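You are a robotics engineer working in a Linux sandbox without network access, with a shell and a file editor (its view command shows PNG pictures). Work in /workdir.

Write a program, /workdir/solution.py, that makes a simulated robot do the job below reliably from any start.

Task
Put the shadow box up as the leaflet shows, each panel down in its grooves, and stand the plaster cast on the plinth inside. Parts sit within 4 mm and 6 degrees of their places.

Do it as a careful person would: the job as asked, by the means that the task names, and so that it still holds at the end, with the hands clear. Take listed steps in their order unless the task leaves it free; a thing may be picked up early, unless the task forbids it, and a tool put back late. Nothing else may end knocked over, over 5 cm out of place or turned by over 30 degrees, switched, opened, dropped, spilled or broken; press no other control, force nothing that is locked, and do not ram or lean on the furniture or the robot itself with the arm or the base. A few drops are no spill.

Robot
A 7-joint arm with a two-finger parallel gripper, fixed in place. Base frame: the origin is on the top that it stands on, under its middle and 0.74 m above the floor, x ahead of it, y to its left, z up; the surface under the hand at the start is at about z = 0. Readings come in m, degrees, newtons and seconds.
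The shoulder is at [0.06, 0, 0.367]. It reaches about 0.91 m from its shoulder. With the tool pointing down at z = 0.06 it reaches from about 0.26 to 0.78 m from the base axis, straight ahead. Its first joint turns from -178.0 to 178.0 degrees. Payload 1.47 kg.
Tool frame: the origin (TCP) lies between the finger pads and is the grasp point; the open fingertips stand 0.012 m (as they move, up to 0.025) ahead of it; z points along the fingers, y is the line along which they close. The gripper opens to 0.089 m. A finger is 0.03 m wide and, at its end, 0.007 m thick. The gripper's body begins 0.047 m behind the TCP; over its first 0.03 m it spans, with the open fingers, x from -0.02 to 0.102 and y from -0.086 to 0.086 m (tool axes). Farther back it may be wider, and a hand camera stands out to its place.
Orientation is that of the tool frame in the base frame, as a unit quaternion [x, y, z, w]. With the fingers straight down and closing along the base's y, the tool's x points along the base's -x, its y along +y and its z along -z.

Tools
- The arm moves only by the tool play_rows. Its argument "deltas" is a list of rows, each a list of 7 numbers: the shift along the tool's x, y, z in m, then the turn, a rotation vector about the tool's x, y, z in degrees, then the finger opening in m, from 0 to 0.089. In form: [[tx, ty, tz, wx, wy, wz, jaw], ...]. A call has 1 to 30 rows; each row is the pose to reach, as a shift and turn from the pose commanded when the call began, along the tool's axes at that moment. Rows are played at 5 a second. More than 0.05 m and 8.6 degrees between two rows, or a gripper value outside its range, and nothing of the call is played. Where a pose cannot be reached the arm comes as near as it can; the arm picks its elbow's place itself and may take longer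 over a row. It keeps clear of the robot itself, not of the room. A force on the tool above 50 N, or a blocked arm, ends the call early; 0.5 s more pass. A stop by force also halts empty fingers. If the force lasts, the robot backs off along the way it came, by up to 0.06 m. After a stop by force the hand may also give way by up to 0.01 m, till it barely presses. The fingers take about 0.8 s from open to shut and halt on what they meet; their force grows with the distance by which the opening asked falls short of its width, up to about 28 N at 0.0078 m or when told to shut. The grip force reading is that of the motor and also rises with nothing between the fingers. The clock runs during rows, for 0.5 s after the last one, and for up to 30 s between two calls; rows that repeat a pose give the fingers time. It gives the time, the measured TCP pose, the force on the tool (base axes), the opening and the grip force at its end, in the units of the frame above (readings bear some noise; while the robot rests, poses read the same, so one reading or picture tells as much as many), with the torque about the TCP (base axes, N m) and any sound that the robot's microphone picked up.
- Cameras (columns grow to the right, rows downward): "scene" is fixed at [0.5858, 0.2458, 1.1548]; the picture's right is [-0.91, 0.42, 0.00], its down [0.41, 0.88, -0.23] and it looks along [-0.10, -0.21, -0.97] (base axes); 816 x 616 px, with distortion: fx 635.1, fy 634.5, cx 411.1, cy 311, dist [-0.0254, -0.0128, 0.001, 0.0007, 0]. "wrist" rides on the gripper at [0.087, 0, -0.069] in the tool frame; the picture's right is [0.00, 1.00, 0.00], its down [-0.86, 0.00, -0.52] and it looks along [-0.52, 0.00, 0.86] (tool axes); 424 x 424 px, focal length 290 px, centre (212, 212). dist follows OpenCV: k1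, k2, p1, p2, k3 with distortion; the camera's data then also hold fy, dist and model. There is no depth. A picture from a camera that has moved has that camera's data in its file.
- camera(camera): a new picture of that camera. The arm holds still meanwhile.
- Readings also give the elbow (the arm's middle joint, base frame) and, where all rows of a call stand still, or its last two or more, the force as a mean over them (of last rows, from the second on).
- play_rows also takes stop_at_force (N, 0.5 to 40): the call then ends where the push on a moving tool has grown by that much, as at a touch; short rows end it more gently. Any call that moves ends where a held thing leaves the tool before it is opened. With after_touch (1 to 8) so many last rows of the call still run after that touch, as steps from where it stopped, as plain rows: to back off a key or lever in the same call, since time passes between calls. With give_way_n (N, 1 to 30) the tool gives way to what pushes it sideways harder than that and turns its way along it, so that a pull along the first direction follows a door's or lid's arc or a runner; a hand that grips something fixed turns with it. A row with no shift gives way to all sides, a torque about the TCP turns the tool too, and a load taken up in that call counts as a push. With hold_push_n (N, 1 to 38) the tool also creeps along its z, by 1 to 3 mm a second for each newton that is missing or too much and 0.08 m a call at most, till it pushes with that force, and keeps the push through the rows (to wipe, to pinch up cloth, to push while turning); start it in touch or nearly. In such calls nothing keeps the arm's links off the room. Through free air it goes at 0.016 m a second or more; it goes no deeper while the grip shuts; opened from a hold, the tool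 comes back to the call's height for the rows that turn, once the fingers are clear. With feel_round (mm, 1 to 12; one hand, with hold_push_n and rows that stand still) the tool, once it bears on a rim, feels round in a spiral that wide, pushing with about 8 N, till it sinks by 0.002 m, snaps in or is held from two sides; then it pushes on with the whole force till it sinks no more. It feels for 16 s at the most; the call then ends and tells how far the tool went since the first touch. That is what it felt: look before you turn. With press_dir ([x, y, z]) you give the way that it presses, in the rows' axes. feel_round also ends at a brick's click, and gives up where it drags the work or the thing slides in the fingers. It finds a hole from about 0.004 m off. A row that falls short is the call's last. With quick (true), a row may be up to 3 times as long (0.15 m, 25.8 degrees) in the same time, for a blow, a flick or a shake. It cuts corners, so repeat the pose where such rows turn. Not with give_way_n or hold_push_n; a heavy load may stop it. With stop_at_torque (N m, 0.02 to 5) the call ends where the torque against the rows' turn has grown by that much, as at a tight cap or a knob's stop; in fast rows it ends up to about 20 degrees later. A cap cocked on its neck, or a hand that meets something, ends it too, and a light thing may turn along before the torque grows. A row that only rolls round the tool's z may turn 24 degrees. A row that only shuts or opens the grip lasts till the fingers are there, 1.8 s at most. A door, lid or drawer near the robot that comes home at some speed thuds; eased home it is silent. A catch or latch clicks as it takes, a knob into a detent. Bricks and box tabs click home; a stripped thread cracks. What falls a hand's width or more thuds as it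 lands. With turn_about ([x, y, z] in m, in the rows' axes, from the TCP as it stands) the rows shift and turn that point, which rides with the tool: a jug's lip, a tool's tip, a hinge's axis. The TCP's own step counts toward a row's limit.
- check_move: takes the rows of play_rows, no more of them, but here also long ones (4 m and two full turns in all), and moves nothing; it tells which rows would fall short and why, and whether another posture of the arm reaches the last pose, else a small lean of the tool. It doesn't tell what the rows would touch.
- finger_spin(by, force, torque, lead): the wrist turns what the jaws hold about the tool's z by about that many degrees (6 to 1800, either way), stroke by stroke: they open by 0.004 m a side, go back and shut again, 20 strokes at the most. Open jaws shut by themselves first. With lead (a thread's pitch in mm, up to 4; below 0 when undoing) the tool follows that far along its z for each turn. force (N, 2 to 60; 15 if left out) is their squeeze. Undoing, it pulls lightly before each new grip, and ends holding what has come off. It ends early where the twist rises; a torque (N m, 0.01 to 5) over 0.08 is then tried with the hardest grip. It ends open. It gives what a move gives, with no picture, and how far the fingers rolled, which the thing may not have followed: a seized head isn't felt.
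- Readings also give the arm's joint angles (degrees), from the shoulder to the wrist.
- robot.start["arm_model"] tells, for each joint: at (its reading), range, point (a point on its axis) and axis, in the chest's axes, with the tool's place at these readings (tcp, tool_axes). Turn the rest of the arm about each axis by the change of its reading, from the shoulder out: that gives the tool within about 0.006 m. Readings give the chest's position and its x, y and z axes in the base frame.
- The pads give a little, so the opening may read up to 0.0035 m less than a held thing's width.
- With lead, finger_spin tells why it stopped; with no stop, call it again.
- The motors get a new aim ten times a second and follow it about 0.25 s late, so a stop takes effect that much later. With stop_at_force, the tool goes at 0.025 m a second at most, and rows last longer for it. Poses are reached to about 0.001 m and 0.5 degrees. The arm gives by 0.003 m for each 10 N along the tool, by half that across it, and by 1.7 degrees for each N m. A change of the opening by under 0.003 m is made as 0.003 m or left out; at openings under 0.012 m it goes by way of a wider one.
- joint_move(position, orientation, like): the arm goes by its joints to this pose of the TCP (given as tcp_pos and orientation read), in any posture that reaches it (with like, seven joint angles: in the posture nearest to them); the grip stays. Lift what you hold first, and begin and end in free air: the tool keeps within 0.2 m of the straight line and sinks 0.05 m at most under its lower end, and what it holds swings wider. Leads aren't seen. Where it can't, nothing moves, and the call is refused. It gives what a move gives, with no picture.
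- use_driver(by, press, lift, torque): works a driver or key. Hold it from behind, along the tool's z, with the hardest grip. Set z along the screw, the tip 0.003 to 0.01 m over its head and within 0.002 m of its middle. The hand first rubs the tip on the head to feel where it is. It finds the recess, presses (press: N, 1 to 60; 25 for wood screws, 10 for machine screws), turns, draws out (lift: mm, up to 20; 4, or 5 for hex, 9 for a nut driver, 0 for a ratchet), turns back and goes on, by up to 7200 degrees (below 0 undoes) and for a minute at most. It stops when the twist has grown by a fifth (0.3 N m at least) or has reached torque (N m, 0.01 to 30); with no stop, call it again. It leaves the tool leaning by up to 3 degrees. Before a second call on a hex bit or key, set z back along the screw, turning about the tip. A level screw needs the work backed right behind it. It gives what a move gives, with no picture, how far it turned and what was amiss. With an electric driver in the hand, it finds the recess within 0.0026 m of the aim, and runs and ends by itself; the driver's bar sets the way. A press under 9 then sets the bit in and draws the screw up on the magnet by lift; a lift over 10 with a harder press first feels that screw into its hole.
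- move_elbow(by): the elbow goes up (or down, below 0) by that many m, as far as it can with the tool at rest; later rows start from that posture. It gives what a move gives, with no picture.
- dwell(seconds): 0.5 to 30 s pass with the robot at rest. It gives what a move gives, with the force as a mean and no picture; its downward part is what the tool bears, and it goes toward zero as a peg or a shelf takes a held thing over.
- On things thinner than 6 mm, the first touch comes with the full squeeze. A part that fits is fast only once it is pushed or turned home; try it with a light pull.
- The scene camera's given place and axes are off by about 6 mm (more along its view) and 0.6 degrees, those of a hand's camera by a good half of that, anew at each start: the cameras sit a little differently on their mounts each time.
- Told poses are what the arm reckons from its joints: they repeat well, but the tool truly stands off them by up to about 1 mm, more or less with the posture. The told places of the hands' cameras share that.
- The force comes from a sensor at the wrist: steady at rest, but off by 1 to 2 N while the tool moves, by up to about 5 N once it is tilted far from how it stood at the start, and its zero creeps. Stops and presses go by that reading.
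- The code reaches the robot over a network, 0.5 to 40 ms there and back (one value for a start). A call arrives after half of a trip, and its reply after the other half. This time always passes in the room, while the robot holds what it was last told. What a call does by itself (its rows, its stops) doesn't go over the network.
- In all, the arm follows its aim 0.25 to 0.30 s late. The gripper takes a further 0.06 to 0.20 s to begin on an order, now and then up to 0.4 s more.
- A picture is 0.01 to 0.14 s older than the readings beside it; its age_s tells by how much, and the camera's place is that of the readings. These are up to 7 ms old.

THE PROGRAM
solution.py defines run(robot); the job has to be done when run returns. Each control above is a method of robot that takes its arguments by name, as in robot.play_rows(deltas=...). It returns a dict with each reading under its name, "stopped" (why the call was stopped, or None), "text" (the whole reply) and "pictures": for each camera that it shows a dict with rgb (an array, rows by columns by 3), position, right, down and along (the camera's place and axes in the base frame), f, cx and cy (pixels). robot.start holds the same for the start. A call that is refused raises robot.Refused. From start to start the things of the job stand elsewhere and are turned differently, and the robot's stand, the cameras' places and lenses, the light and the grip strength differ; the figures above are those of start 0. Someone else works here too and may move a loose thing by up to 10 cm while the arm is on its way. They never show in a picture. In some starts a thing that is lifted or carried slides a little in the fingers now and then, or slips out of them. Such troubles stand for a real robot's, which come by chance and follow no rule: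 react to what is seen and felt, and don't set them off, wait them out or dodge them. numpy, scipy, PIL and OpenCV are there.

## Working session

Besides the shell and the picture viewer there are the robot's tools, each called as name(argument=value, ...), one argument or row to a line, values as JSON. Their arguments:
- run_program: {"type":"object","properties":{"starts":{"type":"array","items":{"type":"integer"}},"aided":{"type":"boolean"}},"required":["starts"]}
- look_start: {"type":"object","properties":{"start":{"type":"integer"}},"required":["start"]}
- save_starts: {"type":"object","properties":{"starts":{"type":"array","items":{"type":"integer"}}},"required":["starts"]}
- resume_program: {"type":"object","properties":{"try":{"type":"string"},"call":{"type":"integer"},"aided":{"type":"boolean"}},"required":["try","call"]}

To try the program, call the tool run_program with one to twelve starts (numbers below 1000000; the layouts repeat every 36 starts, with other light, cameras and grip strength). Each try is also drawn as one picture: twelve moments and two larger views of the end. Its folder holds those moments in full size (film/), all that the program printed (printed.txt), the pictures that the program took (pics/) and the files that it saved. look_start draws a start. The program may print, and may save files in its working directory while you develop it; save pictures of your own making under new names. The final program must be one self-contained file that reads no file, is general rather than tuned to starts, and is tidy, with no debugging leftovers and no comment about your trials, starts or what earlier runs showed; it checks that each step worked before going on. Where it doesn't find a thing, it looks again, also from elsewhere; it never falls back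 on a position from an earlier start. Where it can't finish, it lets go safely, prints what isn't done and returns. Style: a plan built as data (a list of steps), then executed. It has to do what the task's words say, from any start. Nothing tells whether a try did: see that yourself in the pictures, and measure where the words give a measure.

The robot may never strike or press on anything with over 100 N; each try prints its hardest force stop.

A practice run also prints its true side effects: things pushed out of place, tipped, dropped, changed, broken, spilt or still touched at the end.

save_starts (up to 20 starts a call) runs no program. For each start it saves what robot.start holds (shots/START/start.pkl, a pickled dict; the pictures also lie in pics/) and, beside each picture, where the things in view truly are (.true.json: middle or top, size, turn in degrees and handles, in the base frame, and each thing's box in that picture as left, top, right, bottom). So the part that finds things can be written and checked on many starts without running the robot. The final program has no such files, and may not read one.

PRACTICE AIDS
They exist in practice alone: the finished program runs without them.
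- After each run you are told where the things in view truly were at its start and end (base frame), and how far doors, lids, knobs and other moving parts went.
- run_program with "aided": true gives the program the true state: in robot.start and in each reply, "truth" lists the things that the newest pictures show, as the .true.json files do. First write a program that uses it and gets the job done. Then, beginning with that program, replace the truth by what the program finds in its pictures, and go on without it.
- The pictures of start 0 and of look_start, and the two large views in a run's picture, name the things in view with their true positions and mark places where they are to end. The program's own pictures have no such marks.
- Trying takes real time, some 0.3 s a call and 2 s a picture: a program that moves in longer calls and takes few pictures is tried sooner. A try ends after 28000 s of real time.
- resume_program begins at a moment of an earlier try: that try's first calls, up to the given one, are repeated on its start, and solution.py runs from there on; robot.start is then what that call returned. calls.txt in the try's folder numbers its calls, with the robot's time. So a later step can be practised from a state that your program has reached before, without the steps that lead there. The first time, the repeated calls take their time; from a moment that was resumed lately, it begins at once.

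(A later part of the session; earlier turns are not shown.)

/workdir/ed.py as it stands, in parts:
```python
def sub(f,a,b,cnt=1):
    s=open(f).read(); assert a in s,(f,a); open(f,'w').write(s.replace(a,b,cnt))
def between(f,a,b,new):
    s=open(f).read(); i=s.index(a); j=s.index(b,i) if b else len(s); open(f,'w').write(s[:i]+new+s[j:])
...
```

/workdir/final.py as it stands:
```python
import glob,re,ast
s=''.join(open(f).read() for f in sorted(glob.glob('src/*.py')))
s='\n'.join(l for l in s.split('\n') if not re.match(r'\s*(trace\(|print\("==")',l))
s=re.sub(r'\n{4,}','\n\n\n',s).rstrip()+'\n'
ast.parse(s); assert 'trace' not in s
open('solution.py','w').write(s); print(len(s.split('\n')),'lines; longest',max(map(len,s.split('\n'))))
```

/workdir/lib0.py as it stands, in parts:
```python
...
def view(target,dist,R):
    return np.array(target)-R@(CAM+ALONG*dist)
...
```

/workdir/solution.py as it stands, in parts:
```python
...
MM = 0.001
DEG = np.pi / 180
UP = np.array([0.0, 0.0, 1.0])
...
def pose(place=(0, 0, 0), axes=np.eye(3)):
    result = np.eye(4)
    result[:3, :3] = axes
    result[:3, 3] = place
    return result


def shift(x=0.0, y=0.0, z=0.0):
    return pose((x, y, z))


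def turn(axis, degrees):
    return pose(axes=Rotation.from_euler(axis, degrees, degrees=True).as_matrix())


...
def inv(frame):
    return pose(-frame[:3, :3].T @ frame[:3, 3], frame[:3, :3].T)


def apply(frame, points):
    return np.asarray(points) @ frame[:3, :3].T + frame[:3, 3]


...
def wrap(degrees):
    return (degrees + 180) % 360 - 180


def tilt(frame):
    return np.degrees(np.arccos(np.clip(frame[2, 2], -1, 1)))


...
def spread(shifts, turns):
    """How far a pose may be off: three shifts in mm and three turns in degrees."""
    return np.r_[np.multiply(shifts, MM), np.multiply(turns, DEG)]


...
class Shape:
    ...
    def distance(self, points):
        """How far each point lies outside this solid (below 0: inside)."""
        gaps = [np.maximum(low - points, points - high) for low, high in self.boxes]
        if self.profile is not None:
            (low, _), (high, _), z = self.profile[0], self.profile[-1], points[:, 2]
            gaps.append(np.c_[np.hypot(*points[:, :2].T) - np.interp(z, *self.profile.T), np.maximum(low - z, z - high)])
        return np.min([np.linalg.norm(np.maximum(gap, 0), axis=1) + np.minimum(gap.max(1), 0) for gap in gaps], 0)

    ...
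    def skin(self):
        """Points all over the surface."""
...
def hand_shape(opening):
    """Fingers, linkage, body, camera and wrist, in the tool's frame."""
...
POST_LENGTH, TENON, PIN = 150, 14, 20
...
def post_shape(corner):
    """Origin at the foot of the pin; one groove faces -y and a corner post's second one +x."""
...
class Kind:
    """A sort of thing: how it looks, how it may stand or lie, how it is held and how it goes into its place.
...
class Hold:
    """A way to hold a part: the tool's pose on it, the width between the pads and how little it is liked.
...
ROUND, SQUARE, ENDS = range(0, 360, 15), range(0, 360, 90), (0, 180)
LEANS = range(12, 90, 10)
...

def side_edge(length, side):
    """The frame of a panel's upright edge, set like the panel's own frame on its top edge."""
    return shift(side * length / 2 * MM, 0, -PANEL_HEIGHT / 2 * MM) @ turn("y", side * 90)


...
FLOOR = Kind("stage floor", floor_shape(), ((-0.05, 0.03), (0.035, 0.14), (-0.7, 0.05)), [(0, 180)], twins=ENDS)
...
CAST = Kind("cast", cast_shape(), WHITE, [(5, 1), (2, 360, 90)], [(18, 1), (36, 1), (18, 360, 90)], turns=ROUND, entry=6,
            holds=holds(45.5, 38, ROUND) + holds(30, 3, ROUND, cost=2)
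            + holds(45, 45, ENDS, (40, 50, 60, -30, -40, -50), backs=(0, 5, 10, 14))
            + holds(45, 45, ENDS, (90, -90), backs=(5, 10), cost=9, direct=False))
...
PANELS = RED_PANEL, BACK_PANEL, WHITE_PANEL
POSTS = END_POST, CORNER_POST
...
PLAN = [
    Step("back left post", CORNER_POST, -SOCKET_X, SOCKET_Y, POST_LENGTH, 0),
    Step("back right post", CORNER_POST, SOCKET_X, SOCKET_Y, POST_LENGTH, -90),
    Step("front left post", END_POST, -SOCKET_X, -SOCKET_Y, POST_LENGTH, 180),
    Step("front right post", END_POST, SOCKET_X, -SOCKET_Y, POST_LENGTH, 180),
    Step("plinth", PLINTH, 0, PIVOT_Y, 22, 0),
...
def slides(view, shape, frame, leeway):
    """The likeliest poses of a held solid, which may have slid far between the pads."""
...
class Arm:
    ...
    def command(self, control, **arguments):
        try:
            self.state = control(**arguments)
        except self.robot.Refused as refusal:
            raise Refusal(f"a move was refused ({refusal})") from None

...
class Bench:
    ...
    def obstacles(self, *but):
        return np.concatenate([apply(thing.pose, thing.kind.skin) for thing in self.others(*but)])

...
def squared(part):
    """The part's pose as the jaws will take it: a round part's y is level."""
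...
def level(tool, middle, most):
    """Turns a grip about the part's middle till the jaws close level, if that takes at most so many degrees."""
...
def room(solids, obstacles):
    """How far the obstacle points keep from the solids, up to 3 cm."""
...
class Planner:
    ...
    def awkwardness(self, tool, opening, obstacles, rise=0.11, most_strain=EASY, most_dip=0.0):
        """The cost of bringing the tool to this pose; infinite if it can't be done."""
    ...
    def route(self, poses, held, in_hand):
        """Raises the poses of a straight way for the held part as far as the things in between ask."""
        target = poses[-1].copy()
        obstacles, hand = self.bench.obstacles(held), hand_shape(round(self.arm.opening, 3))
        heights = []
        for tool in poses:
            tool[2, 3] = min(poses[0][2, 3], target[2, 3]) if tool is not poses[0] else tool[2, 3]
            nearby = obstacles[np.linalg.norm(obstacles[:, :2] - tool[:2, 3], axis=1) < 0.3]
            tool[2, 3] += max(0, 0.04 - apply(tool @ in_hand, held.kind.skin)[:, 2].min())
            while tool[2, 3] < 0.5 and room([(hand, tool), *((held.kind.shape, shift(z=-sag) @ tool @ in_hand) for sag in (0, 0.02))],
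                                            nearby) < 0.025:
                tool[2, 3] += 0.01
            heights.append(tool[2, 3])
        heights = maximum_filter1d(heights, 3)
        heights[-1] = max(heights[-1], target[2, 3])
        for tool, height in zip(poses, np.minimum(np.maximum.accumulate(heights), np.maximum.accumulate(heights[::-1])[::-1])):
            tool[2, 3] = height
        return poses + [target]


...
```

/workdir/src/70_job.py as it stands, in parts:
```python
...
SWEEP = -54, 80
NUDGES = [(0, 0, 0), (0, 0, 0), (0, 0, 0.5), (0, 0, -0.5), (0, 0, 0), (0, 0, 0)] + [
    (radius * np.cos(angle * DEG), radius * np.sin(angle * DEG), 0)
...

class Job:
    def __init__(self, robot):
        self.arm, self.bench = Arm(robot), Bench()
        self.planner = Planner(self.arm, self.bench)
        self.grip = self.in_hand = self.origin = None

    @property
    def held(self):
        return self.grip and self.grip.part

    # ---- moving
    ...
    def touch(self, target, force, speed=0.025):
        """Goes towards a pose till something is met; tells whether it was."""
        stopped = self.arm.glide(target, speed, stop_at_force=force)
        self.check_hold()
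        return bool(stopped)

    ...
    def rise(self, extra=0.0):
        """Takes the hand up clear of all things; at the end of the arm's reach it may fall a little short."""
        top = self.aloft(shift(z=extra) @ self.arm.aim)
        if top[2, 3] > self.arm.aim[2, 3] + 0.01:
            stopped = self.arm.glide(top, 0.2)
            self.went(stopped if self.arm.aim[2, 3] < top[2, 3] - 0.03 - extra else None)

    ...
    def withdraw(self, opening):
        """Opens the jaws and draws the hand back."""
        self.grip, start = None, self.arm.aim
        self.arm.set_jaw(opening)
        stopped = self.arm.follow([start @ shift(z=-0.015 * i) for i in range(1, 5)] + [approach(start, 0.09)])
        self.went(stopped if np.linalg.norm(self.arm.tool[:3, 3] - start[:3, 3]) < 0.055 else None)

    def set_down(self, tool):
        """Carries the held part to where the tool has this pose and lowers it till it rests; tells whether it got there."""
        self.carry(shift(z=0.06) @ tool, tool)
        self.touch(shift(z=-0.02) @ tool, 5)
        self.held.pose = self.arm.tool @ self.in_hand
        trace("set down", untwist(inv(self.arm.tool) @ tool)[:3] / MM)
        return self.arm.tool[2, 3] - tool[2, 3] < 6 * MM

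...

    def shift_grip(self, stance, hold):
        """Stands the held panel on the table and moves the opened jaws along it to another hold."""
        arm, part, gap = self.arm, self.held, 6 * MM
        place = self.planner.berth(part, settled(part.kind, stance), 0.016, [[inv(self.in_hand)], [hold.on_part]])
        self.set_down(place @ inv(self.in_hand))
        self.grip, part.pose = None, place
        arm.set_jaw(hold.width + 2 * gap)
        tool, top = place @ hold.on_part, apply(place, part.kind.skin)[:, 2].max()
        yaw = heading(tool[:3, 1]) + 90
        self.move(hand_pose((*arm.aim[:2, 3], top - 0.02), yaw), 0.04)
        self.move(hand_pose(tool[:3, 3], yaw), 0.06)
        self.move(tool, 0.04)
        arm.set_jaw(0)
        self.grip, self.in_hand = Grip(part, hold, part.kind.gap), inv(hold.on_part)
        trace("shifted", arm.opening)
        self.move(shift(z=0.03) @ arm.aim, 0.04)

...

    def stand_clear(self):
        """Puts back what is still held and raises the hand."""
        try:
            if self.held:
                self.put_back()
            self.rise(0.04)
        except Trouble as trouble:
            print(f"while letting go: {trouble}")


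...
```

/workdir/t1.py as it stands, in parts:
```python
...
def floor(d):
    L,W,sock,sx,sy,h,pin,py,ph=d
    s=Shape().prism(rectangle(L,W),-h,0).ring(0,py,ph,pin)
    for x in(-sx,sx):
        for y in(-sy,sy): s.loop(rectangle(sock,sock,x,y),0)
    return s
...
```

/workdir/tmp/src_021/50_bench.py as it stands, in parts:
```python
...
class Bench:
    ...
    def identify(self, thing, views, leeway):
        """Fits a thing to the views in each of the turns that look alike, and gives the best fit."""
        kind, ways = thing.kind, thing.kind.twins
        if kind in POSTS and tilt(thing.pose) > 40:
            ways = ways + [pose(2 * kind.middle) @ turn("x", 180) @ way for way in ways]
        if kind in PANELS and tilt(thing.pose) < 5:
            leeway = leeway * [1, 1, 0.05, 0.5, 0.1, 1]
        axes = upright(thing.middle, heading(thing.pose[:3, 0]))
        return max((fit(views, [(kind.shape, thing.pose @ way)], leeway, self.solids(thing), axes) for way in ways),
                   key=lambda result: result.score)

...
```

```bash
cd /workdir; cat ed.py; cat mk.sh; for f in src/*.py; do awk -v f=$f 'length>125 && !/^ *trace\(/ {print f":"NR": "length": "$0}' $f; done
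```

```text
def sub(f,a,b,cnt=1):
    s=open(f).read(); assert a in s,(f,a); open(f,'w').write(s.replace(a,b,cnt))
def between(f,a,b,new):
    s=open(f).read(); i=s.index(a); j=s.index(b,i) if b else len(s); open(f,'w').write(s[:i]+new+s[j:])
G,S,K,W,F,A,B,J=['src/'+n+'.py' for n in ('10_geometry','20_shapes','25_kit','30_views','35_finder','40_arm','50_bench','70_job')]; P='src/60_planner.py'
#!/bin/sh
cd /workdir; cat src/*.py devhead.py "$@" > solution.py; python -m py_compile solution.py
src/25_kit.py:111: 132:     for yaw, aside, lean, depth, tipped in itertools.product(ENDS, np.linspace(-1, 1, 7) * (length / 2 - 18), (0, 30, -30, 55, -55),
src/25_kit.py:115: 135:         hold = Hold(edge @ on_edge, 4, cost + abs(aside) / 80 + abs(lean) / 30 + (20 - depth) ** 2 / 300 + abs(tipped) / 20, 65, False)
src/25_kit.py:135: 131:     ways += [hold for depth in (80, 50, 110) for hold in holds(24, depth, SQUARE, (90, -90), backs=(15, 19), cost=9, direct=False)]
src/25_kit.py:136: 142:     return Kind(name, post_shape(corner), colour, [(7, 90)], [(0, 180, 90), (6, 180, 90), (18, 180, 90)] + [(4, 360, lean) for lean in LEANS],
src/25_kit.py:167: 138:               turns=ROUND, entry=8, holds=holds(58, -2, ROUND, backs=(0, 3)) + holds(58, 11, ROUND, (15, 30, 45), backs=(15, 19), cost=1))
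src/30_views.py:154: 126:     slopes = np.concatenate([edges.linearise(still, axes)[1][:, :6] for edges in find_edges(views, solids, still, others, 1)])
src/30_views.py:218: 126:     return np.array([cv2.distanceTransform(np.uint8(~edges | (abs(np.sin(angle - k * np.pi / 8)) > 0.36)), cv2.DIST_L2, 3) / 2
src/35_finder.py:39: 127:         known = np.any([self.owner == other.shape for other in (kind, LEAFLET, STAND, *(WOODEN if kind in WOODEN else ()))], 0)
src/35_finder.py:55: 128:         pixels = self.view.focal * points[:, :2] / np.maximum(points[:, 2:], 0.01) + (self.view.centre + 0.5).astype(np.float32)
src/35_finder.py:73: 128:         points, runs = ((axes.reshape(-1, 3) @ local.T).reshape(len(axes), 3, -1)[which, :, piece] for local in (middles, runs))
src/35_finder.py:77: 126:         direction = np.rint(np.arctan2(outward[:, 1], outward[:, 0]) * (DIRECTIONS / 2 / np.pi)).astype(np.int32) % DIRECTIONS
src/35_finder.py:135: 150:             inside |= shape.distance(apply(inv(frame), points.reshape(-1, 3))).reshape(inside.shape) < (-2 * MM if shape is FLOOR.shape else 1.5 * MM)
src/35_finder.py:144: 135:         for blur, keep, count, scale in ((7, 800, 16, 1), (4, 100, 60, 0.7), (2.5, 30, 100, 0.4), (1.5, 12, 100, 0.2), (1.5, 4, 1, 0)):
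src/40_arm.py:16: 127:     """Picks postures with the elbow up and the joints clear of their limits; rear holds the ways in which the wall may lie."""
src/40_arm.py:62: 140:         """Grows with an elbow that is swung or near the wall, a stretched or folded arm and a wrist that is straight or near its limits."""
src/40_arm.py:80: 133:             seeds += [(6, [azimuth + 30 * side, -15, -30 * side, 140, 160 * side, -55, wrap(roll + 195 * side)]) for side in (1, -1)]
src/40_arm.py:89: 135:                 best = min(best, (max(map(self.strain, postures[1:])) + max(0, whirl - 15) / 12, postures[1:]), key=lambda way: way[0])
src/40_arm.py:144: 126:         """Joint angles in short steps towards quite another posture, with the arm held high and the wrist nearly straight."""
src/40_arm.py:158: 140:         self.command(self.robot.play_rows, deltas=[[*step[:3].tolist(), *np.degrees(step[3:]).tolist(), float(self.jaw)] for step in steps],
src/50_bench.py:30: 135:     return kind.twins + [pose(2 * kind.middle) @ turn("x", 180) @ way for way in kind.twins if kind in POSTS and tilt(thing.pose) > 40]
src/50_bench.py:115: 129:             thing.pose = result.pose if result.share > 0.35 and (not fallen or finder.free(kind, result.pose[None])[0]) else None
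src/50_bench.py:123: 126:         """Notes the holders of the panels, the blocks under the roof or the rack of the posts, once those have been found."""
src/50_bench.py:129: 145:                 fixtures += [Thing(BLOCK if kind is ROOF else HOLDER, ground @ shift(side * part.kind.skin[:, 0].max())) for side in (-0.6, 0.6)]
src/50_bench.py:146: 127:         for outline in sorted(cv2.findContours(blue, cv2.RETR_EXTERNAL, cv2.CHAIN_APPROX_SIMPLE)[0], key=cv2.contourArea)[-2:]:
src/60_planner.py:56: 139:         return level(squared(self.part) @ self.hold.way_in, self.part.middle, 0 if kind in PANELS else 20 if kind in (*POSTS, CAST) else 6)
src/60_planner.py:100: 153:         ways = [(0, spin) for spin in step.kind.turns] + [(8 if tilt(part.pose) < 40 else 2, spin) for spin in step.kind.twins[1:] if step.kind in POSTS]
src/60_planner.py:168: 126:         for length, way in itertools.product((0.025, 0.045, 0.07, 0.1), (turn("z", yaw)[:3, 0] for yaw in range(0, 360, 20))):
src/60_planner.py:200: 134:             while tool[2, 3] < 0.5 and room([(hand, tool), *((held.kind.shape, shift(z=-sag) @ tool @ in_hand) for sag in (0, 0.02))],
src/60_planner.py:206: 127:         for tool, height in zip(poses, np.minimum(np.maximum.accumulate(heights), np.maximum.accumulate(heights[::-1])[::-1])):
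src/70_job.py:8: 147:     for radius, angles in ((1.5, (0, 180, 90, 270, 45, 225, 135, 315)), (2.9, (0, 180, 30, 210, 150, 330, 72, 252, 108, 288))) for angle in angles]
src/70_job.py:46: 139:         points = np.r_[hand_shape(0.089).corners, [0.04 * UP], apply(self.in_hand, self.held.kind.skin) if self.held else np.zeros((0, 3))]
src/70_job.py:52: 127:         _, pull = min((self.arm.kinematics.plan(pose(rise + pull * outward) @ tool, tool)[0] + 25 * abs(pull), abs(pull), pull)
src/70_job.py:156: 126:                 bench.review(self.look_round(np.linspace(*sweep, count), radius, height), spots_near(bench.floor.middle, 0.7))
src/70_job.py:163: 139:         starts = slides(view, part.kind.shape, shift(z=-0.014) @ gripped, spread((26, 0.6, 26), (0.4, 8 if part.kind is CAST else 4, 0.5)))
src/70_job.py:165: 144:         ways = [fit([view], [(part.kind.shape, start)], spread((2, 0.7, 3), (0.5, 1.5, 0.5)), axes=view.tool) for start in (part.pose, *starts)]
src/70_job.py:178: 128:         result = fit([view], solids, spread((1.2, 1.2, 0.05), (0.02, 0.02, 0.3)), others, widths=(2, 1.3, 0.9, 0.6), wide=False)
src/70_job.py:213: 132:         if result.sought > 30 and (result.share < 0.3 or np.linalg.norm(apply(result.move, part.middle) - part.middle) > tolerance):
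src/70_job.py:333: 139:         lying = [turn(axis, 90 * side) for axis in "xy" for side in (1, -1) if kind in POSTS or kind is CAST and not self.grip.hold.direct]
src/70_job.py:339: 138:         returnable = part.kind in POSTS and np.isfinite(self.planner.awkwardness(self.origin @ tool, opening, self.bench.obstacles(part)))
src/70_job.py:415: 144:             go(shift(z=kind.entry + 0.038) @ bench.floor.pose @ aside @ place @ inv(self.in_hand), bench.floor.pose @ place @ inv(self.in_hand))
src/70_job.py:466: 128:         """Notes whether a part that has just been put in is seen to sit in its place; a post's grooves show only from above."""
```

```bash
cd /workdir; cp -r src tmp/src_before_tidy; cat > tmp/tidy.py <<'EOF'
import sys; sys.path.insert(0,'.')
from ed import *
s=open(G).read()
open(G,'w').write('''"""Puts up the shadow box and stands the plaster cast on its plinth.

PLAN lists the parts in the leaflet's order. Each is found by fitting its edges to pictures of the wrist camera,
taken, measured in the fingers, lowered into its place by touch and checked before the next one is begun."""

'''+s)
sub(K,'''    for yaw, aside, lean, depth, tipped in itertools.product(ENDS, np.linspace(-1, 1, 7) * (length / 2 - 18), (0, 30, -30, 55, -55),
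                                                             (20, 5, -5, -13), (0, 20, -20, 33, -33, 45, -45)):
''','''    asides, leans, depths = np.linspace(-1, 1, 7) * (length / 2 - 18), (0, 30, -30, 55, -55), (20, 5, -5, -13)
    for yaw, aside, lean, depth, tipped in itertools.product(ENDS, asides, leans, depths, (0, 20, -20, 33, -33, 45, -45)):
''')
sub(K,'''        hold = Hold(edge @ on_edge, 4, cost + abs(aside) / 80 + abs(lean) / 30 + (20 - depth) ** 2 / 300 + abs(tipped) / 20, 65, False)
''','''        dislike = cost + abs(aside) / 80 + abs(lean) / 30 + (20 - depth) ** 2 / 300 + abs(tipped) / 20
        hold = Hold(edge @ on_edge, 4, dislike, 65, direct=False)
''')
between(K,'    ways += [hold for depth in (80, 50, 110)','\n\ndef side_edge','''    for depth in (80, 50, 110):
        ways += holds(24, depth, SQUARE, (90, -90), backs=(15, 19), cost=9, direct=False)
    falls = [(0, 180, 90), (6, 180, 90), (18, 180, 90)] + [(4, 360, lean) for lean in LEANS]
    return Kind(name, post_shape(corner), colour, [(7, 90)], falls, twins=SQUARE, entry=TENON, holds=ways)
''')
sub(K,'''turns=ROUND, entry=8, holds=holds(58, -2''','''turns=ROUND, entry=8,
              holds=holds(58, -2''')
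sub(F,'''            inside |= shape.distance(apply(inv(frame), points.reshape(-1, 3))).reshape(inside.shape) < (-2 * MM if shape is FLOOR.shape else 1.5 * MM)
''','''            gaps = shape.distance(apply(inv(frame), points.reshape(-1, 3))).reshape(inside.shape)
            inside |= gaps < (-2 * MM if shape is FLOOR.shape else 1.5 * MM)
''')
sub(F,'''        for blur, keep, count, scale in ((7, 800, 16, 1), (4, 100, 60, 0.7), (2.5, 30, 100, 0.4), (1.5, 12, 100, 0.2), (1.5, 4, 1, 0)):
''','''        rounds = (7, 800, 16, 1), (4, 100, 60, 0.7), (2.5, 30, 100, 0.4), (1.5, 12, 100, 0.2), (1.5, 4, 1, 0)
        for blur, keep, count, scale in rounds:
''')
s=open(F).read(); open(F,'w').write(s.rstrip()+'\n\n\n')
sub(A,'''        """Grows with an elbow that is swung or near the wall, a stretched or folded arm and a wrist that is straight or near its limits."""
''','''        """Grows with an elbow that is swung or near the wall, a stretched or folded arm
        and a wrist that is straight or near its limits."""
''')
sub(A,'''wrap(roll + 195 * side)]) for side in (1, -1)]''','''wrap(roll + 195 * side)])
                      for side in (1, -1)]''')
sub(A,'''                best = min(best, (max(map(self.strain, postures[1:])) + max(0, whirl - 15) / 12, postures[1:]), key=lambda way: way[0])
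''','''                strain = max(map(self.strain, postures[1:])) + max(0, whirl - 15) / 12
                best = min(best, (strain, postures[1:]), key=lambda way: way[0])
''')
sub(A,'''        self.command(self.robot.play_rows, deltas=[[*step[:3].tolist(), *np.degrees(step[3:]).tolist(), float(self.jaw)] for step in steps],
                     **options)
''','''        rows = [[*step[:3].tolist(), *np.degrees(step[3:]).tolist(), float(self.jaw)] for step in steps]
        self.command(self.robot.play_rows, deltas=rows, **options)
''')
sub(B,'''    return kind.twins + [pose(2 * kind.middle) @ turn("x", 180) @ way for way in kind.twins if kind in POSTS and tilt(thing.pose) > 40]
''','''    if kind in POSTS and tilt(thing.pose) > 40:
        return kind.twins + [pose(2 * kind.middle) @ turn("x", 180) @ way for way in kind.twins]
    return kind.twins
''')
sub(B,'''part.kind.skin[:, 0].max())) for side in (-0.6, 0.6)]''','''part.kind.skin[:, 0].max()))
                             for side in (-0.6, 0.6)]''')
sub(P,'''        return level(squared(self.part) @ self.hold.way_in, self.part.middle, 0 if kind in PANELS else 20 if kind in (*POSTS, CAST) else 6)
''','''        most_roll = 0 if kind in PANELS else 20 if kind in (*POSTS, CAST) else 6
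        return level(squared(self.part) @ self.hold.way_in, self.part.middle, most_roll)
''')
sub(P,'''        ways = [(0, spin) for spin in step.kind.turns] + [(8 if tilt(part.pose) < 40 else 2, spin) for spin in step.kind.twins[1:] if step.kind in POSTS]
''','''        ways = [(0, spin) for spin in step.kind.turns]
        if step.kind in POSTS:
            ways += [(8 if tilt(part.pose) < 40 else 2, spin) for spin in step.kind.twins[1:]]
''')
sub(P,'''            while tool[2, 3] < 0.5 and room([(hand, tool), *((held.kind.shape, shift(z=-sag) @ tool @ in_hand) for sag in (0, 0.02))],
                                            nearby) < 0.025:
''','''            while tool[2, 3] < 0.5 and room(swept(tool), nearby) < 0.025:
''')
sub(P,'''        heights = []
        for tool in poses:
''','''
        def swept(tool):
            return [(hand, tool), *((held.kind.shape, shift(z=-sag) @ tool @ in_hand) for sag in (0, 0.02))]

        heights = []
        for tool in poses:
''')
between(J,'NUDGES = ','\n\nclass Job','''RINGS = (1.5, (0, 180, 90, 270, 45, 225, 135, 315)), (2.9, (0, 180, 30, 210, 150, 330, 72, 252, 108, 288))
NUDGES = [(0, 0, 0), (0, 0, 0), (0, 0, 0.5), (0, 0, -0.5), (0, 0, 0), (0, 0, 0)] + [
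    (radius * np.cos(angle * DEG), radius * np.sin(angle * DEG), 0) for radius, angles in RINGS for angle in angles]
''')
sub(J,'''        points = np.r_[hand_shape(0.089).corners, [0.04 * UP], apply(self.in_hand, self.held.kind.skin) if self.held else np.zeros((0, 3))]
''','''        points = np.r_[hand_shape(0.089).corners, [0.04 * UP]]
        if self.held:
            points = np.r_[points, apply(self.in_hand, self.held.kind.skin)]
''')
sub(J,'''        starts = slides(view, part.kind.shape, shift(z=-0.014) @ gripped, spread((26, 0.6, 26), (0.4, 8 if part.kind is CAST else 4, 0.5)))
''','''        far = spread((26, 0.6, 26), (0.4, 8 if part.kind is CAST else 4, 0.5))
        starts = slides(view, part.kind.shape, shift(z=-0.014) @ gripped, far)
''')
sub(J,'''axes=view.tool) for start in (part.pose, *starts)]''','''axes=view.tool)
                for start in (part.pose, *starts)]''')
sub(J,'''        if result.sought > 30 and (result.share < 0.3 or np.linalg.norm(apply(result.move, part.middle) - part.middle) > tolerance):
''','''        moved = np.linalg.norm(apply(result.move, part.middle) - part.middle)
        if result.sought > 30 and (result.share < 0.3 or moved > tolerance):
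''')
sub(J,'''        lying = [turn(axis, 90 * side) for axis in "xy" for side in (1, -1) if kind in POSTS or kind is CAST and not self.grip.hold.direct]
''','''        may_lie = kind in POSTS or kind is CAST and not self.grip.hold.direct
        lying = [turn(axis, 90 * side) for axis in "xy" for side in (1, -1) if may_lie]
''')
sub(J,'''        returnable = part.kind in POSTS and np.isfinite(self.planner.awkwardness(self.origin @ tool, opening, self.bench.obstacles(part)))
        if not (returnable and self.set_down(self.origin @ tool)):
''','''        back = self.origin @ tool
        returnable = part.kind in POSTS and np.isfinite(self.planner.awkwardness(back, opening, self.bench.obstacles(part)))
        if not (returnable and self.set_down(back)):
''')
sub(J,'''            go(shift(z=kind.entry + 0.038) @ bench.floor.pose @ aside @ place @ inv(self.in_hand), bench.floor.pose @ place @ inv(self.in_hand))
''','''            home = place @ inv(self.in_hand)
            go(shift(z=kind.entry + 0.038) @ bench.floor.pose @ aside @ home, bench.floor.pose @ home)
''')
between(J,'    def stand_clear','\n\ndef run','''    def stand_clear(self):
        """Puts back what is still held, or else lets it down on the spot, and raises the hand."""
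        for release in (self.put_back, self.let_down):
            if self.held:
                with contextlib.suppress(Trouble):
                    release()
        with contextlib.suppress(Trouble):
            self.rise(0.04)
''')
sub(J,'''    def shift_grip(self''','''    def let_down(self):
        """Lowers the held part where it is till it rests, and lets go."""
        lowest = apply(self.arm.aim @ self.in_hand, self.held.kind.skin)[:, 2].min()
        self.touch(shift(z=-lowest) @ self.arm.aim, 4)
        self.withdraw(self.grip.opening)

    def shift_grip(self''')
EOF
python tmp/tidy.py && python final.py && ./mk.sh && diff <(cat tmp/src_before_tidy/70_job.py) src/70_job.py | tail -60; python -m pyflakes solution.py 2>&1 | head
```

```text
2059 lines; longest 129
46c46,48
<         points = np.r_[hand_shape(0.089).corners, [0.04 * UP], apply(self.in_hand, self.held.kind.skin) if self.held else np.zeros((0, 3))]
---
>         points = np.r_[hand_shape(0.089).corners, [0.04 * UP]]
>         if self.held:
>             points = np.r_[points, apply(self.in_hand, self.held.kind.skin)]
163c165,166
<         starts = slides(view, part.kind.shape, shift(z=-0.014) @ gripped, spread((26, 0.6, 26), (0.4, 8 if part.kind is CAST else 4, 0.5)))
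---
>         far = spread((26, 0.6, 26), (0.4, 8 if part.kind is CAST else 4, 0.5))
>         starts = slides(view, part.kind.shape, shift(z=-0.014) @ gripped, far)
165c168,169
<         ways = [fit([view], [(part.kind.shape, start)], spread((2, 0.7, 3), (0.5, 1.5, 0.5)), axes=view.tool) for start in (part.pose, *starts)]
---
>         ways = [fit([view], [(part.kind.shape, start)], spread((2, 0.7, 3), (0.5, 1.5, 0.5)), axes=view.tool)
>                 for start in (part.pose, *starts)]
213c217,218
<         if result.sought > 30 and (result.share < 0.3 or np.linalg.norm(apply(result.move, part.middle) - part.middle) > tolerance):
---
>         moved = np.linalg.norm(apply(result.move, part.middle) - part.middle)
>         if result.sought > 30 and (result.share < 0.3 or moved > tolerance):
333c338,339
<         lying = [turn(axis, 90 * side) for axis in "xy" for side in (1, -1) if kind in POSTS or kind is CAST and not self.grip.hold.direct]
---
>         may_lie = kind in POSTS or kind is CAST and not self.grip.hold.direct
>         lying = [turn(axis, 90 * side) for axis in "xy" for side in (1, -1) if may_lie]
339,340c345,347
<         returnable = part.kind in POSTS and np.isfinite(self.planner.awkwardness(self.origin @ tool, opening, self.bench.obstacles(part)))
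<         if not (returnable and self.set_down(self.origin @ tool)):
---
>         back = self.origin @ tool
>         returnable = part.kind in POSTS and np.isfinite(self.planner.awkwardness(back, opening, self.bench.obstacles(part)))
>         if not (returnable and self.set_down(back)):
344a352,357
>     def let_down(self):
>         """Lowers the held part where it is till it rests, and lets go."""
>         lowest = apply(self.arm.aim @ self.in_hand, self.held.kind.skin)[:, 2].min()
>         self.touch(shift(z=-lowest) @ self.arm.aim, 4)
>         self.withdraw(self.grip.opening)
> 
415c428,429
<             go(shift(z=kind.entry + 0.038) @ bench.floor.pose @ aside @ place @ inv(self.in_hand), bench.floor.pose @ place @ inv(self.in_hand))
---
>             home = place @ inv(self.in_hand)
>             go(shift(z=kind.entry + 0.038) @ bench.floor.pose @ aside @ home, bench.floor.pose @ home)
509,510c523,524
<         """Puts back what is still held and raises the hand."""
<         try:
---
>         """Puts back what is still held, or else lets it down on the spot, and raises the hand."""
>         for release in (self.put_back, self.let_down):
512c526,528
<                 self.put_back()
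---
>                 with contextlib.suppress(Trouble):
>                     release()
>         with contextlib.suppress(Trouble):
514,515d529
<         except Trouble as trouble:
<             print(f"while letting go: {trouble}")
python3.13: No module named pyflakes
```

run_program(
  starts=[370,371,372,373,374],
)

```text
start 370: the program ran to its end; ended at 541 s after 325 calls; force stops 0; side effects: none; picture: runs/057_start370/film.png
truly, at the start (base frame, m): stage floor middle [0.331, 0.145, 0.014], turned 28.0 degrees; corner post middle [0.709, -0.044, 0.099], turned 146.0 degrees; corner post middle [0.636, -0.151, 0.099], turned 146.0 degrees; end post middle [0.673, -0.098, 0.099], turned 146.0 degrees; end post middle [0.599, -0.205, 0.099], turned 146.0 degrees; back panel middle [0.04, 0.405, 0.083], turned -135.0 degrees; side panel middle [0.104, 0.341, 0.083], turned -135.0 degrees; side panel middle [0.168, 0.278, 0.083], turned -135.0 degrees; tie rail middle [0.638, -0.027, 0.011], turned -131.0 degrees; tie rail middle [0.555, -0.06, 0.011], turned -124.0 degrees; roof shade middle [0.481, -0.034, 0.017], turned -124.0 degrees; turning plinth middle [0.308, 0.429, 0.015], turned -128.0 degrees; plaster cast middle [0.26, 0.361, 0.052], turned 127.0 degrees; parts board middle [0.556, -0.085, 0.011], turned 146.0 degrees; leaflet middle [0.238, -0.278, 0.133], turned 117.0 degrees
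truly, at the end (base frame, m): stage floor middle [0.331, 0.145, 0.014], turned 28.0 degrees; corner post middle [0.201, 0.158, 0.096], turned 28.0 degrees; corner post middle [0.396, 0.26, 0.096], turned -62.0 degrees; end post middle [0.268, 0.031, 0.096], turned -152.0 degrees; end post middle [0.463, 0.132, 0.096], turned -152.0 degrees; side panel middle [0.234, 0.094, 0.093], turned 117.0 degrees; side panel middle [0.43, 0.196, 0.093], turned -62.0 degrees; tie rail middle [0.234, 0.095, 0.173], turned 118.0 degrees; tie rail middle [0.43, 0.197, 0.173], turned -62.0 degrees; roof shade middle [0.306, 0.195, 0.181], turned 27.0 degrees; turning plinth middle [0.337, 0.134, 0.029], turned -27.0 degrees; plaster cast middle [0.338, 0.134, 0.08], turned 34.0 degrees; parts board middle [0.131, 0.371, 0.014], turned 135.0 degrees
roof shade: the roof shade sticks above its place

start 371: the program ran to its end; ended at 522 s after 313 calls; force stops 0; side effects: none; picture: runs/057_start371/film.png
truly, at the start (base frame, m): stage floor middle [0.449, 0.089, 0.014], turned -123.0 degrees; corner post middle [0.806, -0.102, 0.099], turned 140.0 degrees; corner post middle [0.722, -0.201, 0.099], turned 140.0 degrees; end post middle [0.764, -0.152, 0.099], turned 140.0 degrees; end post middle [0.681, -0.251, 0.099], turned 140.0 degrees; back panel middle [0.135, 0.348, 0.083], turned -142.0 degrees; side panel middle [0.191, 0.278, 0.083], turned -142.0 degrees; side panel middle [0.247, 0.207, 0.083], turned -142.0 degrees; tie rail middle [0.713, -0.099, 0.011], turned 41.0 degrees; tie rail middle [0.58, -0.167, 0.011], turned 44.0 degrees; roof shade middle [0.58, -0.069, 0.017], turned -130.0 degrees; turning plinth middle [0.399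, 0.305, 0.017], turned 57.0 degrees; plaster cast middle [0.273, 0.34, 0.052], turned -56.0 degrees; parts board middle [0.649, -0.127, 0.011], turned 140.0 degrees; parts board middle [0.221, 0.304, 0.014], turned 128.0 degrees
truly, at the end (base frame, m): stage floor middle [0.449, 0.089, 0.014], turned -123.0 degrees; corner post middle [0.449, -0.043, 0.096], turned 147.0 degrees; corner post middle [0.569, 0.142, 0.096], turned -123.0 degrees; end post middle [0.328, 0.035, 0.096], turned 57.0 degrees; end post middle [0.448, 0.22, 0.096], turned 57.0 degrees; back panel middle [0.509, 0.05, 0.093], turned 57.0 degrees; side panel middle [0.508, 0.181, 0.093], turned 147.0 degrees; side panel middle [0.389, -0.004, 0.093], turned 147.0 degrees; tie rail middle [0.509, 0.181, 0.173], turned -33.0 degrees; tie rail middle [0.39, -0.004, 0.173], turned -33.0 degrees; roof shade middle [0.496, 0.058, 0.181], turned -123.0 degrees; turning plinth middle [0.439, 0.095, 0.029], turned -68.0 degrees; plaster cast middle [0.439, 0.095, 0.08], turned -71.0 degrees; parts board middle [0.649, -0.127, 0.011], turned 140.0 degrees
plinth: the plinth slipped out of the fingers

start 372: the program ran to its end; ended at 476 s after 284 calls; force stops 0; side effects: none; picture: runs/057_start372/film.png
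truly, at the start (base frame, m): stage floor middle [0.392, -0.165, 0.014], turned -92.0 degrees; corner post middle [0.484, -0.593, 0.099], turned 91.0 degrees; corner post middle [0.354, -0.596, 0.099], turned 91.0 degrees; end post middle [0.419, -0.594, 0.099], turned 91.0 degrees; end post middle [0.289, -0.597, 0.099], turned 91.0 degrees; back panel middle [0.315, 0.208, 0.083], turned 180.0 degrees; side panel middle [0.315, 0.118, 0.083], turned 180.0 degrees; side panel middle [0.315, 0.028, 0.083], turned 180.0 degrees; tie rail middle [0.383, -0.533, 0.011], turned -179.0 degrees; tie rail middle [0.203, -0.556, 0.01], turned 60.0 degrees; roof shade middle [0.36, -0.401, 0.017], turned -179.0 degrees; turning plinth middle [0.525, 0.091, 0.015], turned -53.0 degrees; plaster cast middle [0.467, 0.184, 0.052], turned 169.0 degrees; parts board middle [0.355, 0.12, 0.014], turned 90.0 degrees
truly, at the end (base frame, m): stage floor middle [0.392, -0.165, 0.014], turned -92.0 degrees; corner post middle [0.46, -0.277, 0.096], turned 178.0 degrees; corner post middle [0.469, -0.057, 0.096], turned -92.0 degrees; end post middle [0.325, -0.051, 0.096], turned 88.0 degrees; end post middle [0.316, -0.271, 0.096], turned 88.0 degrees; back panel middle [0.464, -0.167, 0.093], turned 88.0 degrees; side panel middle [0.397, -0.054, 0.093], turned 178.0 degrees; side panel middle [0.389, -0.274, 0.093], turned 178.0 degrees; tie rail middle [0.397, -0.054, 0.173], turned 178.0 degrees; tie rail middle [0.388, -0.274, 0.173], turned -2.0 degrees; roof shade middle [0.449, -0.166, 0.181], turned -93.0 degrees; turning plinth middle [0.38, -0.164, 0.029], turned 20.0 degrees; plaster cast middle [0.38, -0.164, 0.08], turned 76.0 degrees

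start 373: the program ran to its end; ended at 666 s after 345 calls; force stops 0; side effects: none; picture: runs/057_start373/film.png
truly, at the start (base frame, m): stage floor middle [0.439, 0.111, 0.014], turned 87.0 degrees; corner post middle [0.793, -0.144, 0.099], turned 130.0 degrees; corner post middle [0.693, -0.228, 0.099], turned 130.0 degrees; end post middle [0.743, -0.186, 0.099], turned 130.0 degrees; end post middle [0.643, -0.269, 0.099], turned 130.0 degrees; back panel middle [0.114, 0.343, 0.083], turned -134.0 degrees; side panel middle [0.179, 0.28, 0.083], turned -134.0 degrees; side panel middle [0.243, 0.217, 0.083], turned -134.0 degrees; tie rail middle [0.579, -0.245, 0.011], turned -133.0 degrees; tie rail middle [0.544, -0.212, 0.011], turned 41.0 degrees; roof shade middle [0.576, -0.072, 0.017], turned -140.0 degrees; turning plinth middle [0.378, 0.34, 0.017], turned 146.0 degrees; plaster cast middle [0.228, 0.443, 0.052], turned 59.0 degrees; leaflet middle [0.32, -0.316, 0.133], turned 140.0 degrees; parts board middle [0.634, -0.141, 0.011], turned 130.0 degrees
truly, at the end (base frame, m): stage floor middle [0.439, 0.111, 0.014], turned 87.0 degrees; corner post middle [0.373, 0.225, 0.096], turned -3.0 degrees; corner post middle [0.361, 0.006, 0.096], turned 87.0 degrees; end post middle [0.517, 0.217, 0.096], turned -93.0 degrees; end post middle [0.505, -0.003, 0.096], turned -93.0 degrees; back panel middle [0.114, 0.343, 0.083], turned -134.0 degrees; side panel middle [0.173, 0.283, 0.082], turned -134.0 degrees; side panel middle [0.243, 0.217, 0.083], turned -134.0 degrees; tie rail middle [0.579, -0.245, 0.011], turned -133.0 degrees; tie rail middle [0.544, -0.212, 0.011], turned 41.0 degrees; roof shade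 middle [0.576, -0.072, 0.017], turned -140.0 degrees; turning plinth middle [0.451, 0.111, 0.029], turned 53.0 degrees; plaster cast middle [0.259, 0.334, 0.029], turned 44.0 degrees
plaster cast: the cast has been moved
stopped: the plaster cast couldn't be fitted
not done: plaster cast
not done: back panel
not done: red panel
not done: white panel
not done: left tie rail
not done: right tie rail
not done: roof shade

start 374: the program ran to its end; ended at 478 s after 246 calls; force stops 0; side effects: none; picture: runs/057_start374/film.png
truly, at the start (base frame, m): stage floor middle [0.427, 0.089, 0.014], turned -38.0 degrees; corner post middle [0.787, -0.12, 0.099], turned 135.0 degrees; corner post middle [0.695, -0.212, 0.099], turned 135.0 degrees; end post middle [0.741, -0.166, 0.099], turned 135.0 degrees; end post middle [0.649, -0.258, 0.099], turned 135.0 degrees; back panel middle [0.115, 0.359, 0.083], turned -141.0 degrees; side panel middle [0.171, 0.289, 0.083], turned -141.0 degrees; side panel middle [0.228, 0.219, 0.083], turned -141.0 degrees; tie rail middle [0.662, -0.187, 0.011], turned -132.0 degrees; tie rail middle [0.595, -0.325, 0.01], turned 123.0 degrees; roof shade middle [0.564, -0.068, 0.017], turned -135.0 degrees; turning plinth middle [0.368, 0.32, 0.017], turned 53.0 degrees; plaster cast middle [0.26, 0.372, 0.052], turned -54.0 degrees
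truly, at the end (base frame, m): stage floor middle [0.427, 0.089, 0.014], turned -38.0 degrees; corner post middle [0.558, 0.077, 0.096], turned -128.0 degrees; corner post middle [0.385, 0.214, 0.096], turned -38.0 degrees; end post middle [0.468, -0.036, 0.096], turned 142.0 degrees; end post middle [0.296, 0.101, 0.096], turned 141.0 degrees; back panel middle [0.113, 0.361, 0.083], turned -141.0 degrees; side panel middle [0.171, 0.289, 0.083], turned -141.0 degrees; side panel middle [0.228, 0.219, 0.083], turned -141.0 degrees; tie rail middle [0.662, -0.187, 0.011], turned -132.0 degrees; tie rail middle [0.595, -0.325, 0.01], turned 123.0 degrees; roof shade middle [0.564, -0.068, 0.017], turned -135.0 degrees; turning plinth middle [0.42, 0.079, 0.029], turned 59.0 degrees; plaster cast middle [0.208, 0.402, 0.052], turned -54.0 degrees
plaster cast: the cast has been moved
plaster cast: there is no way to take the cast
plaster cast: there is no way to take the cast
plaster cast: there is no way to take the cast
plaster cast: there is no way to take the cast
plaster cast: there is no way to take the cast
plaster cast: there is no way to take the cast
plaster cast: there is no way to take the cast
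plaster cast: there is no way to take the cast
plaster cast: there is no way to take the cast
stopped: the plaster cast couldn't be fitted
not done: plaster cast
not done: back panel
not done: red panel
not done: white panel
not done: left tie rail
not done: right tie rail
not done: roof shade
```

```bash
cd /workdir; cat tf.sh; ./tf.sh 057 373 "has been moved" 70 | cut -c1-220
```

```text
#!/bin/sh
# tf.sh run start from-pattern [lines]
sed -n "/$3/,\$p" /workdir/runs/$(printf %03d $1)_start$2/trace.txt | grep -v "review\|built\|still\|held:\|^==" | cut -c1-150 | head -${4:-40}sed: can't read /workdir/runs/047_start373/trace.txt: No such file or directory
```

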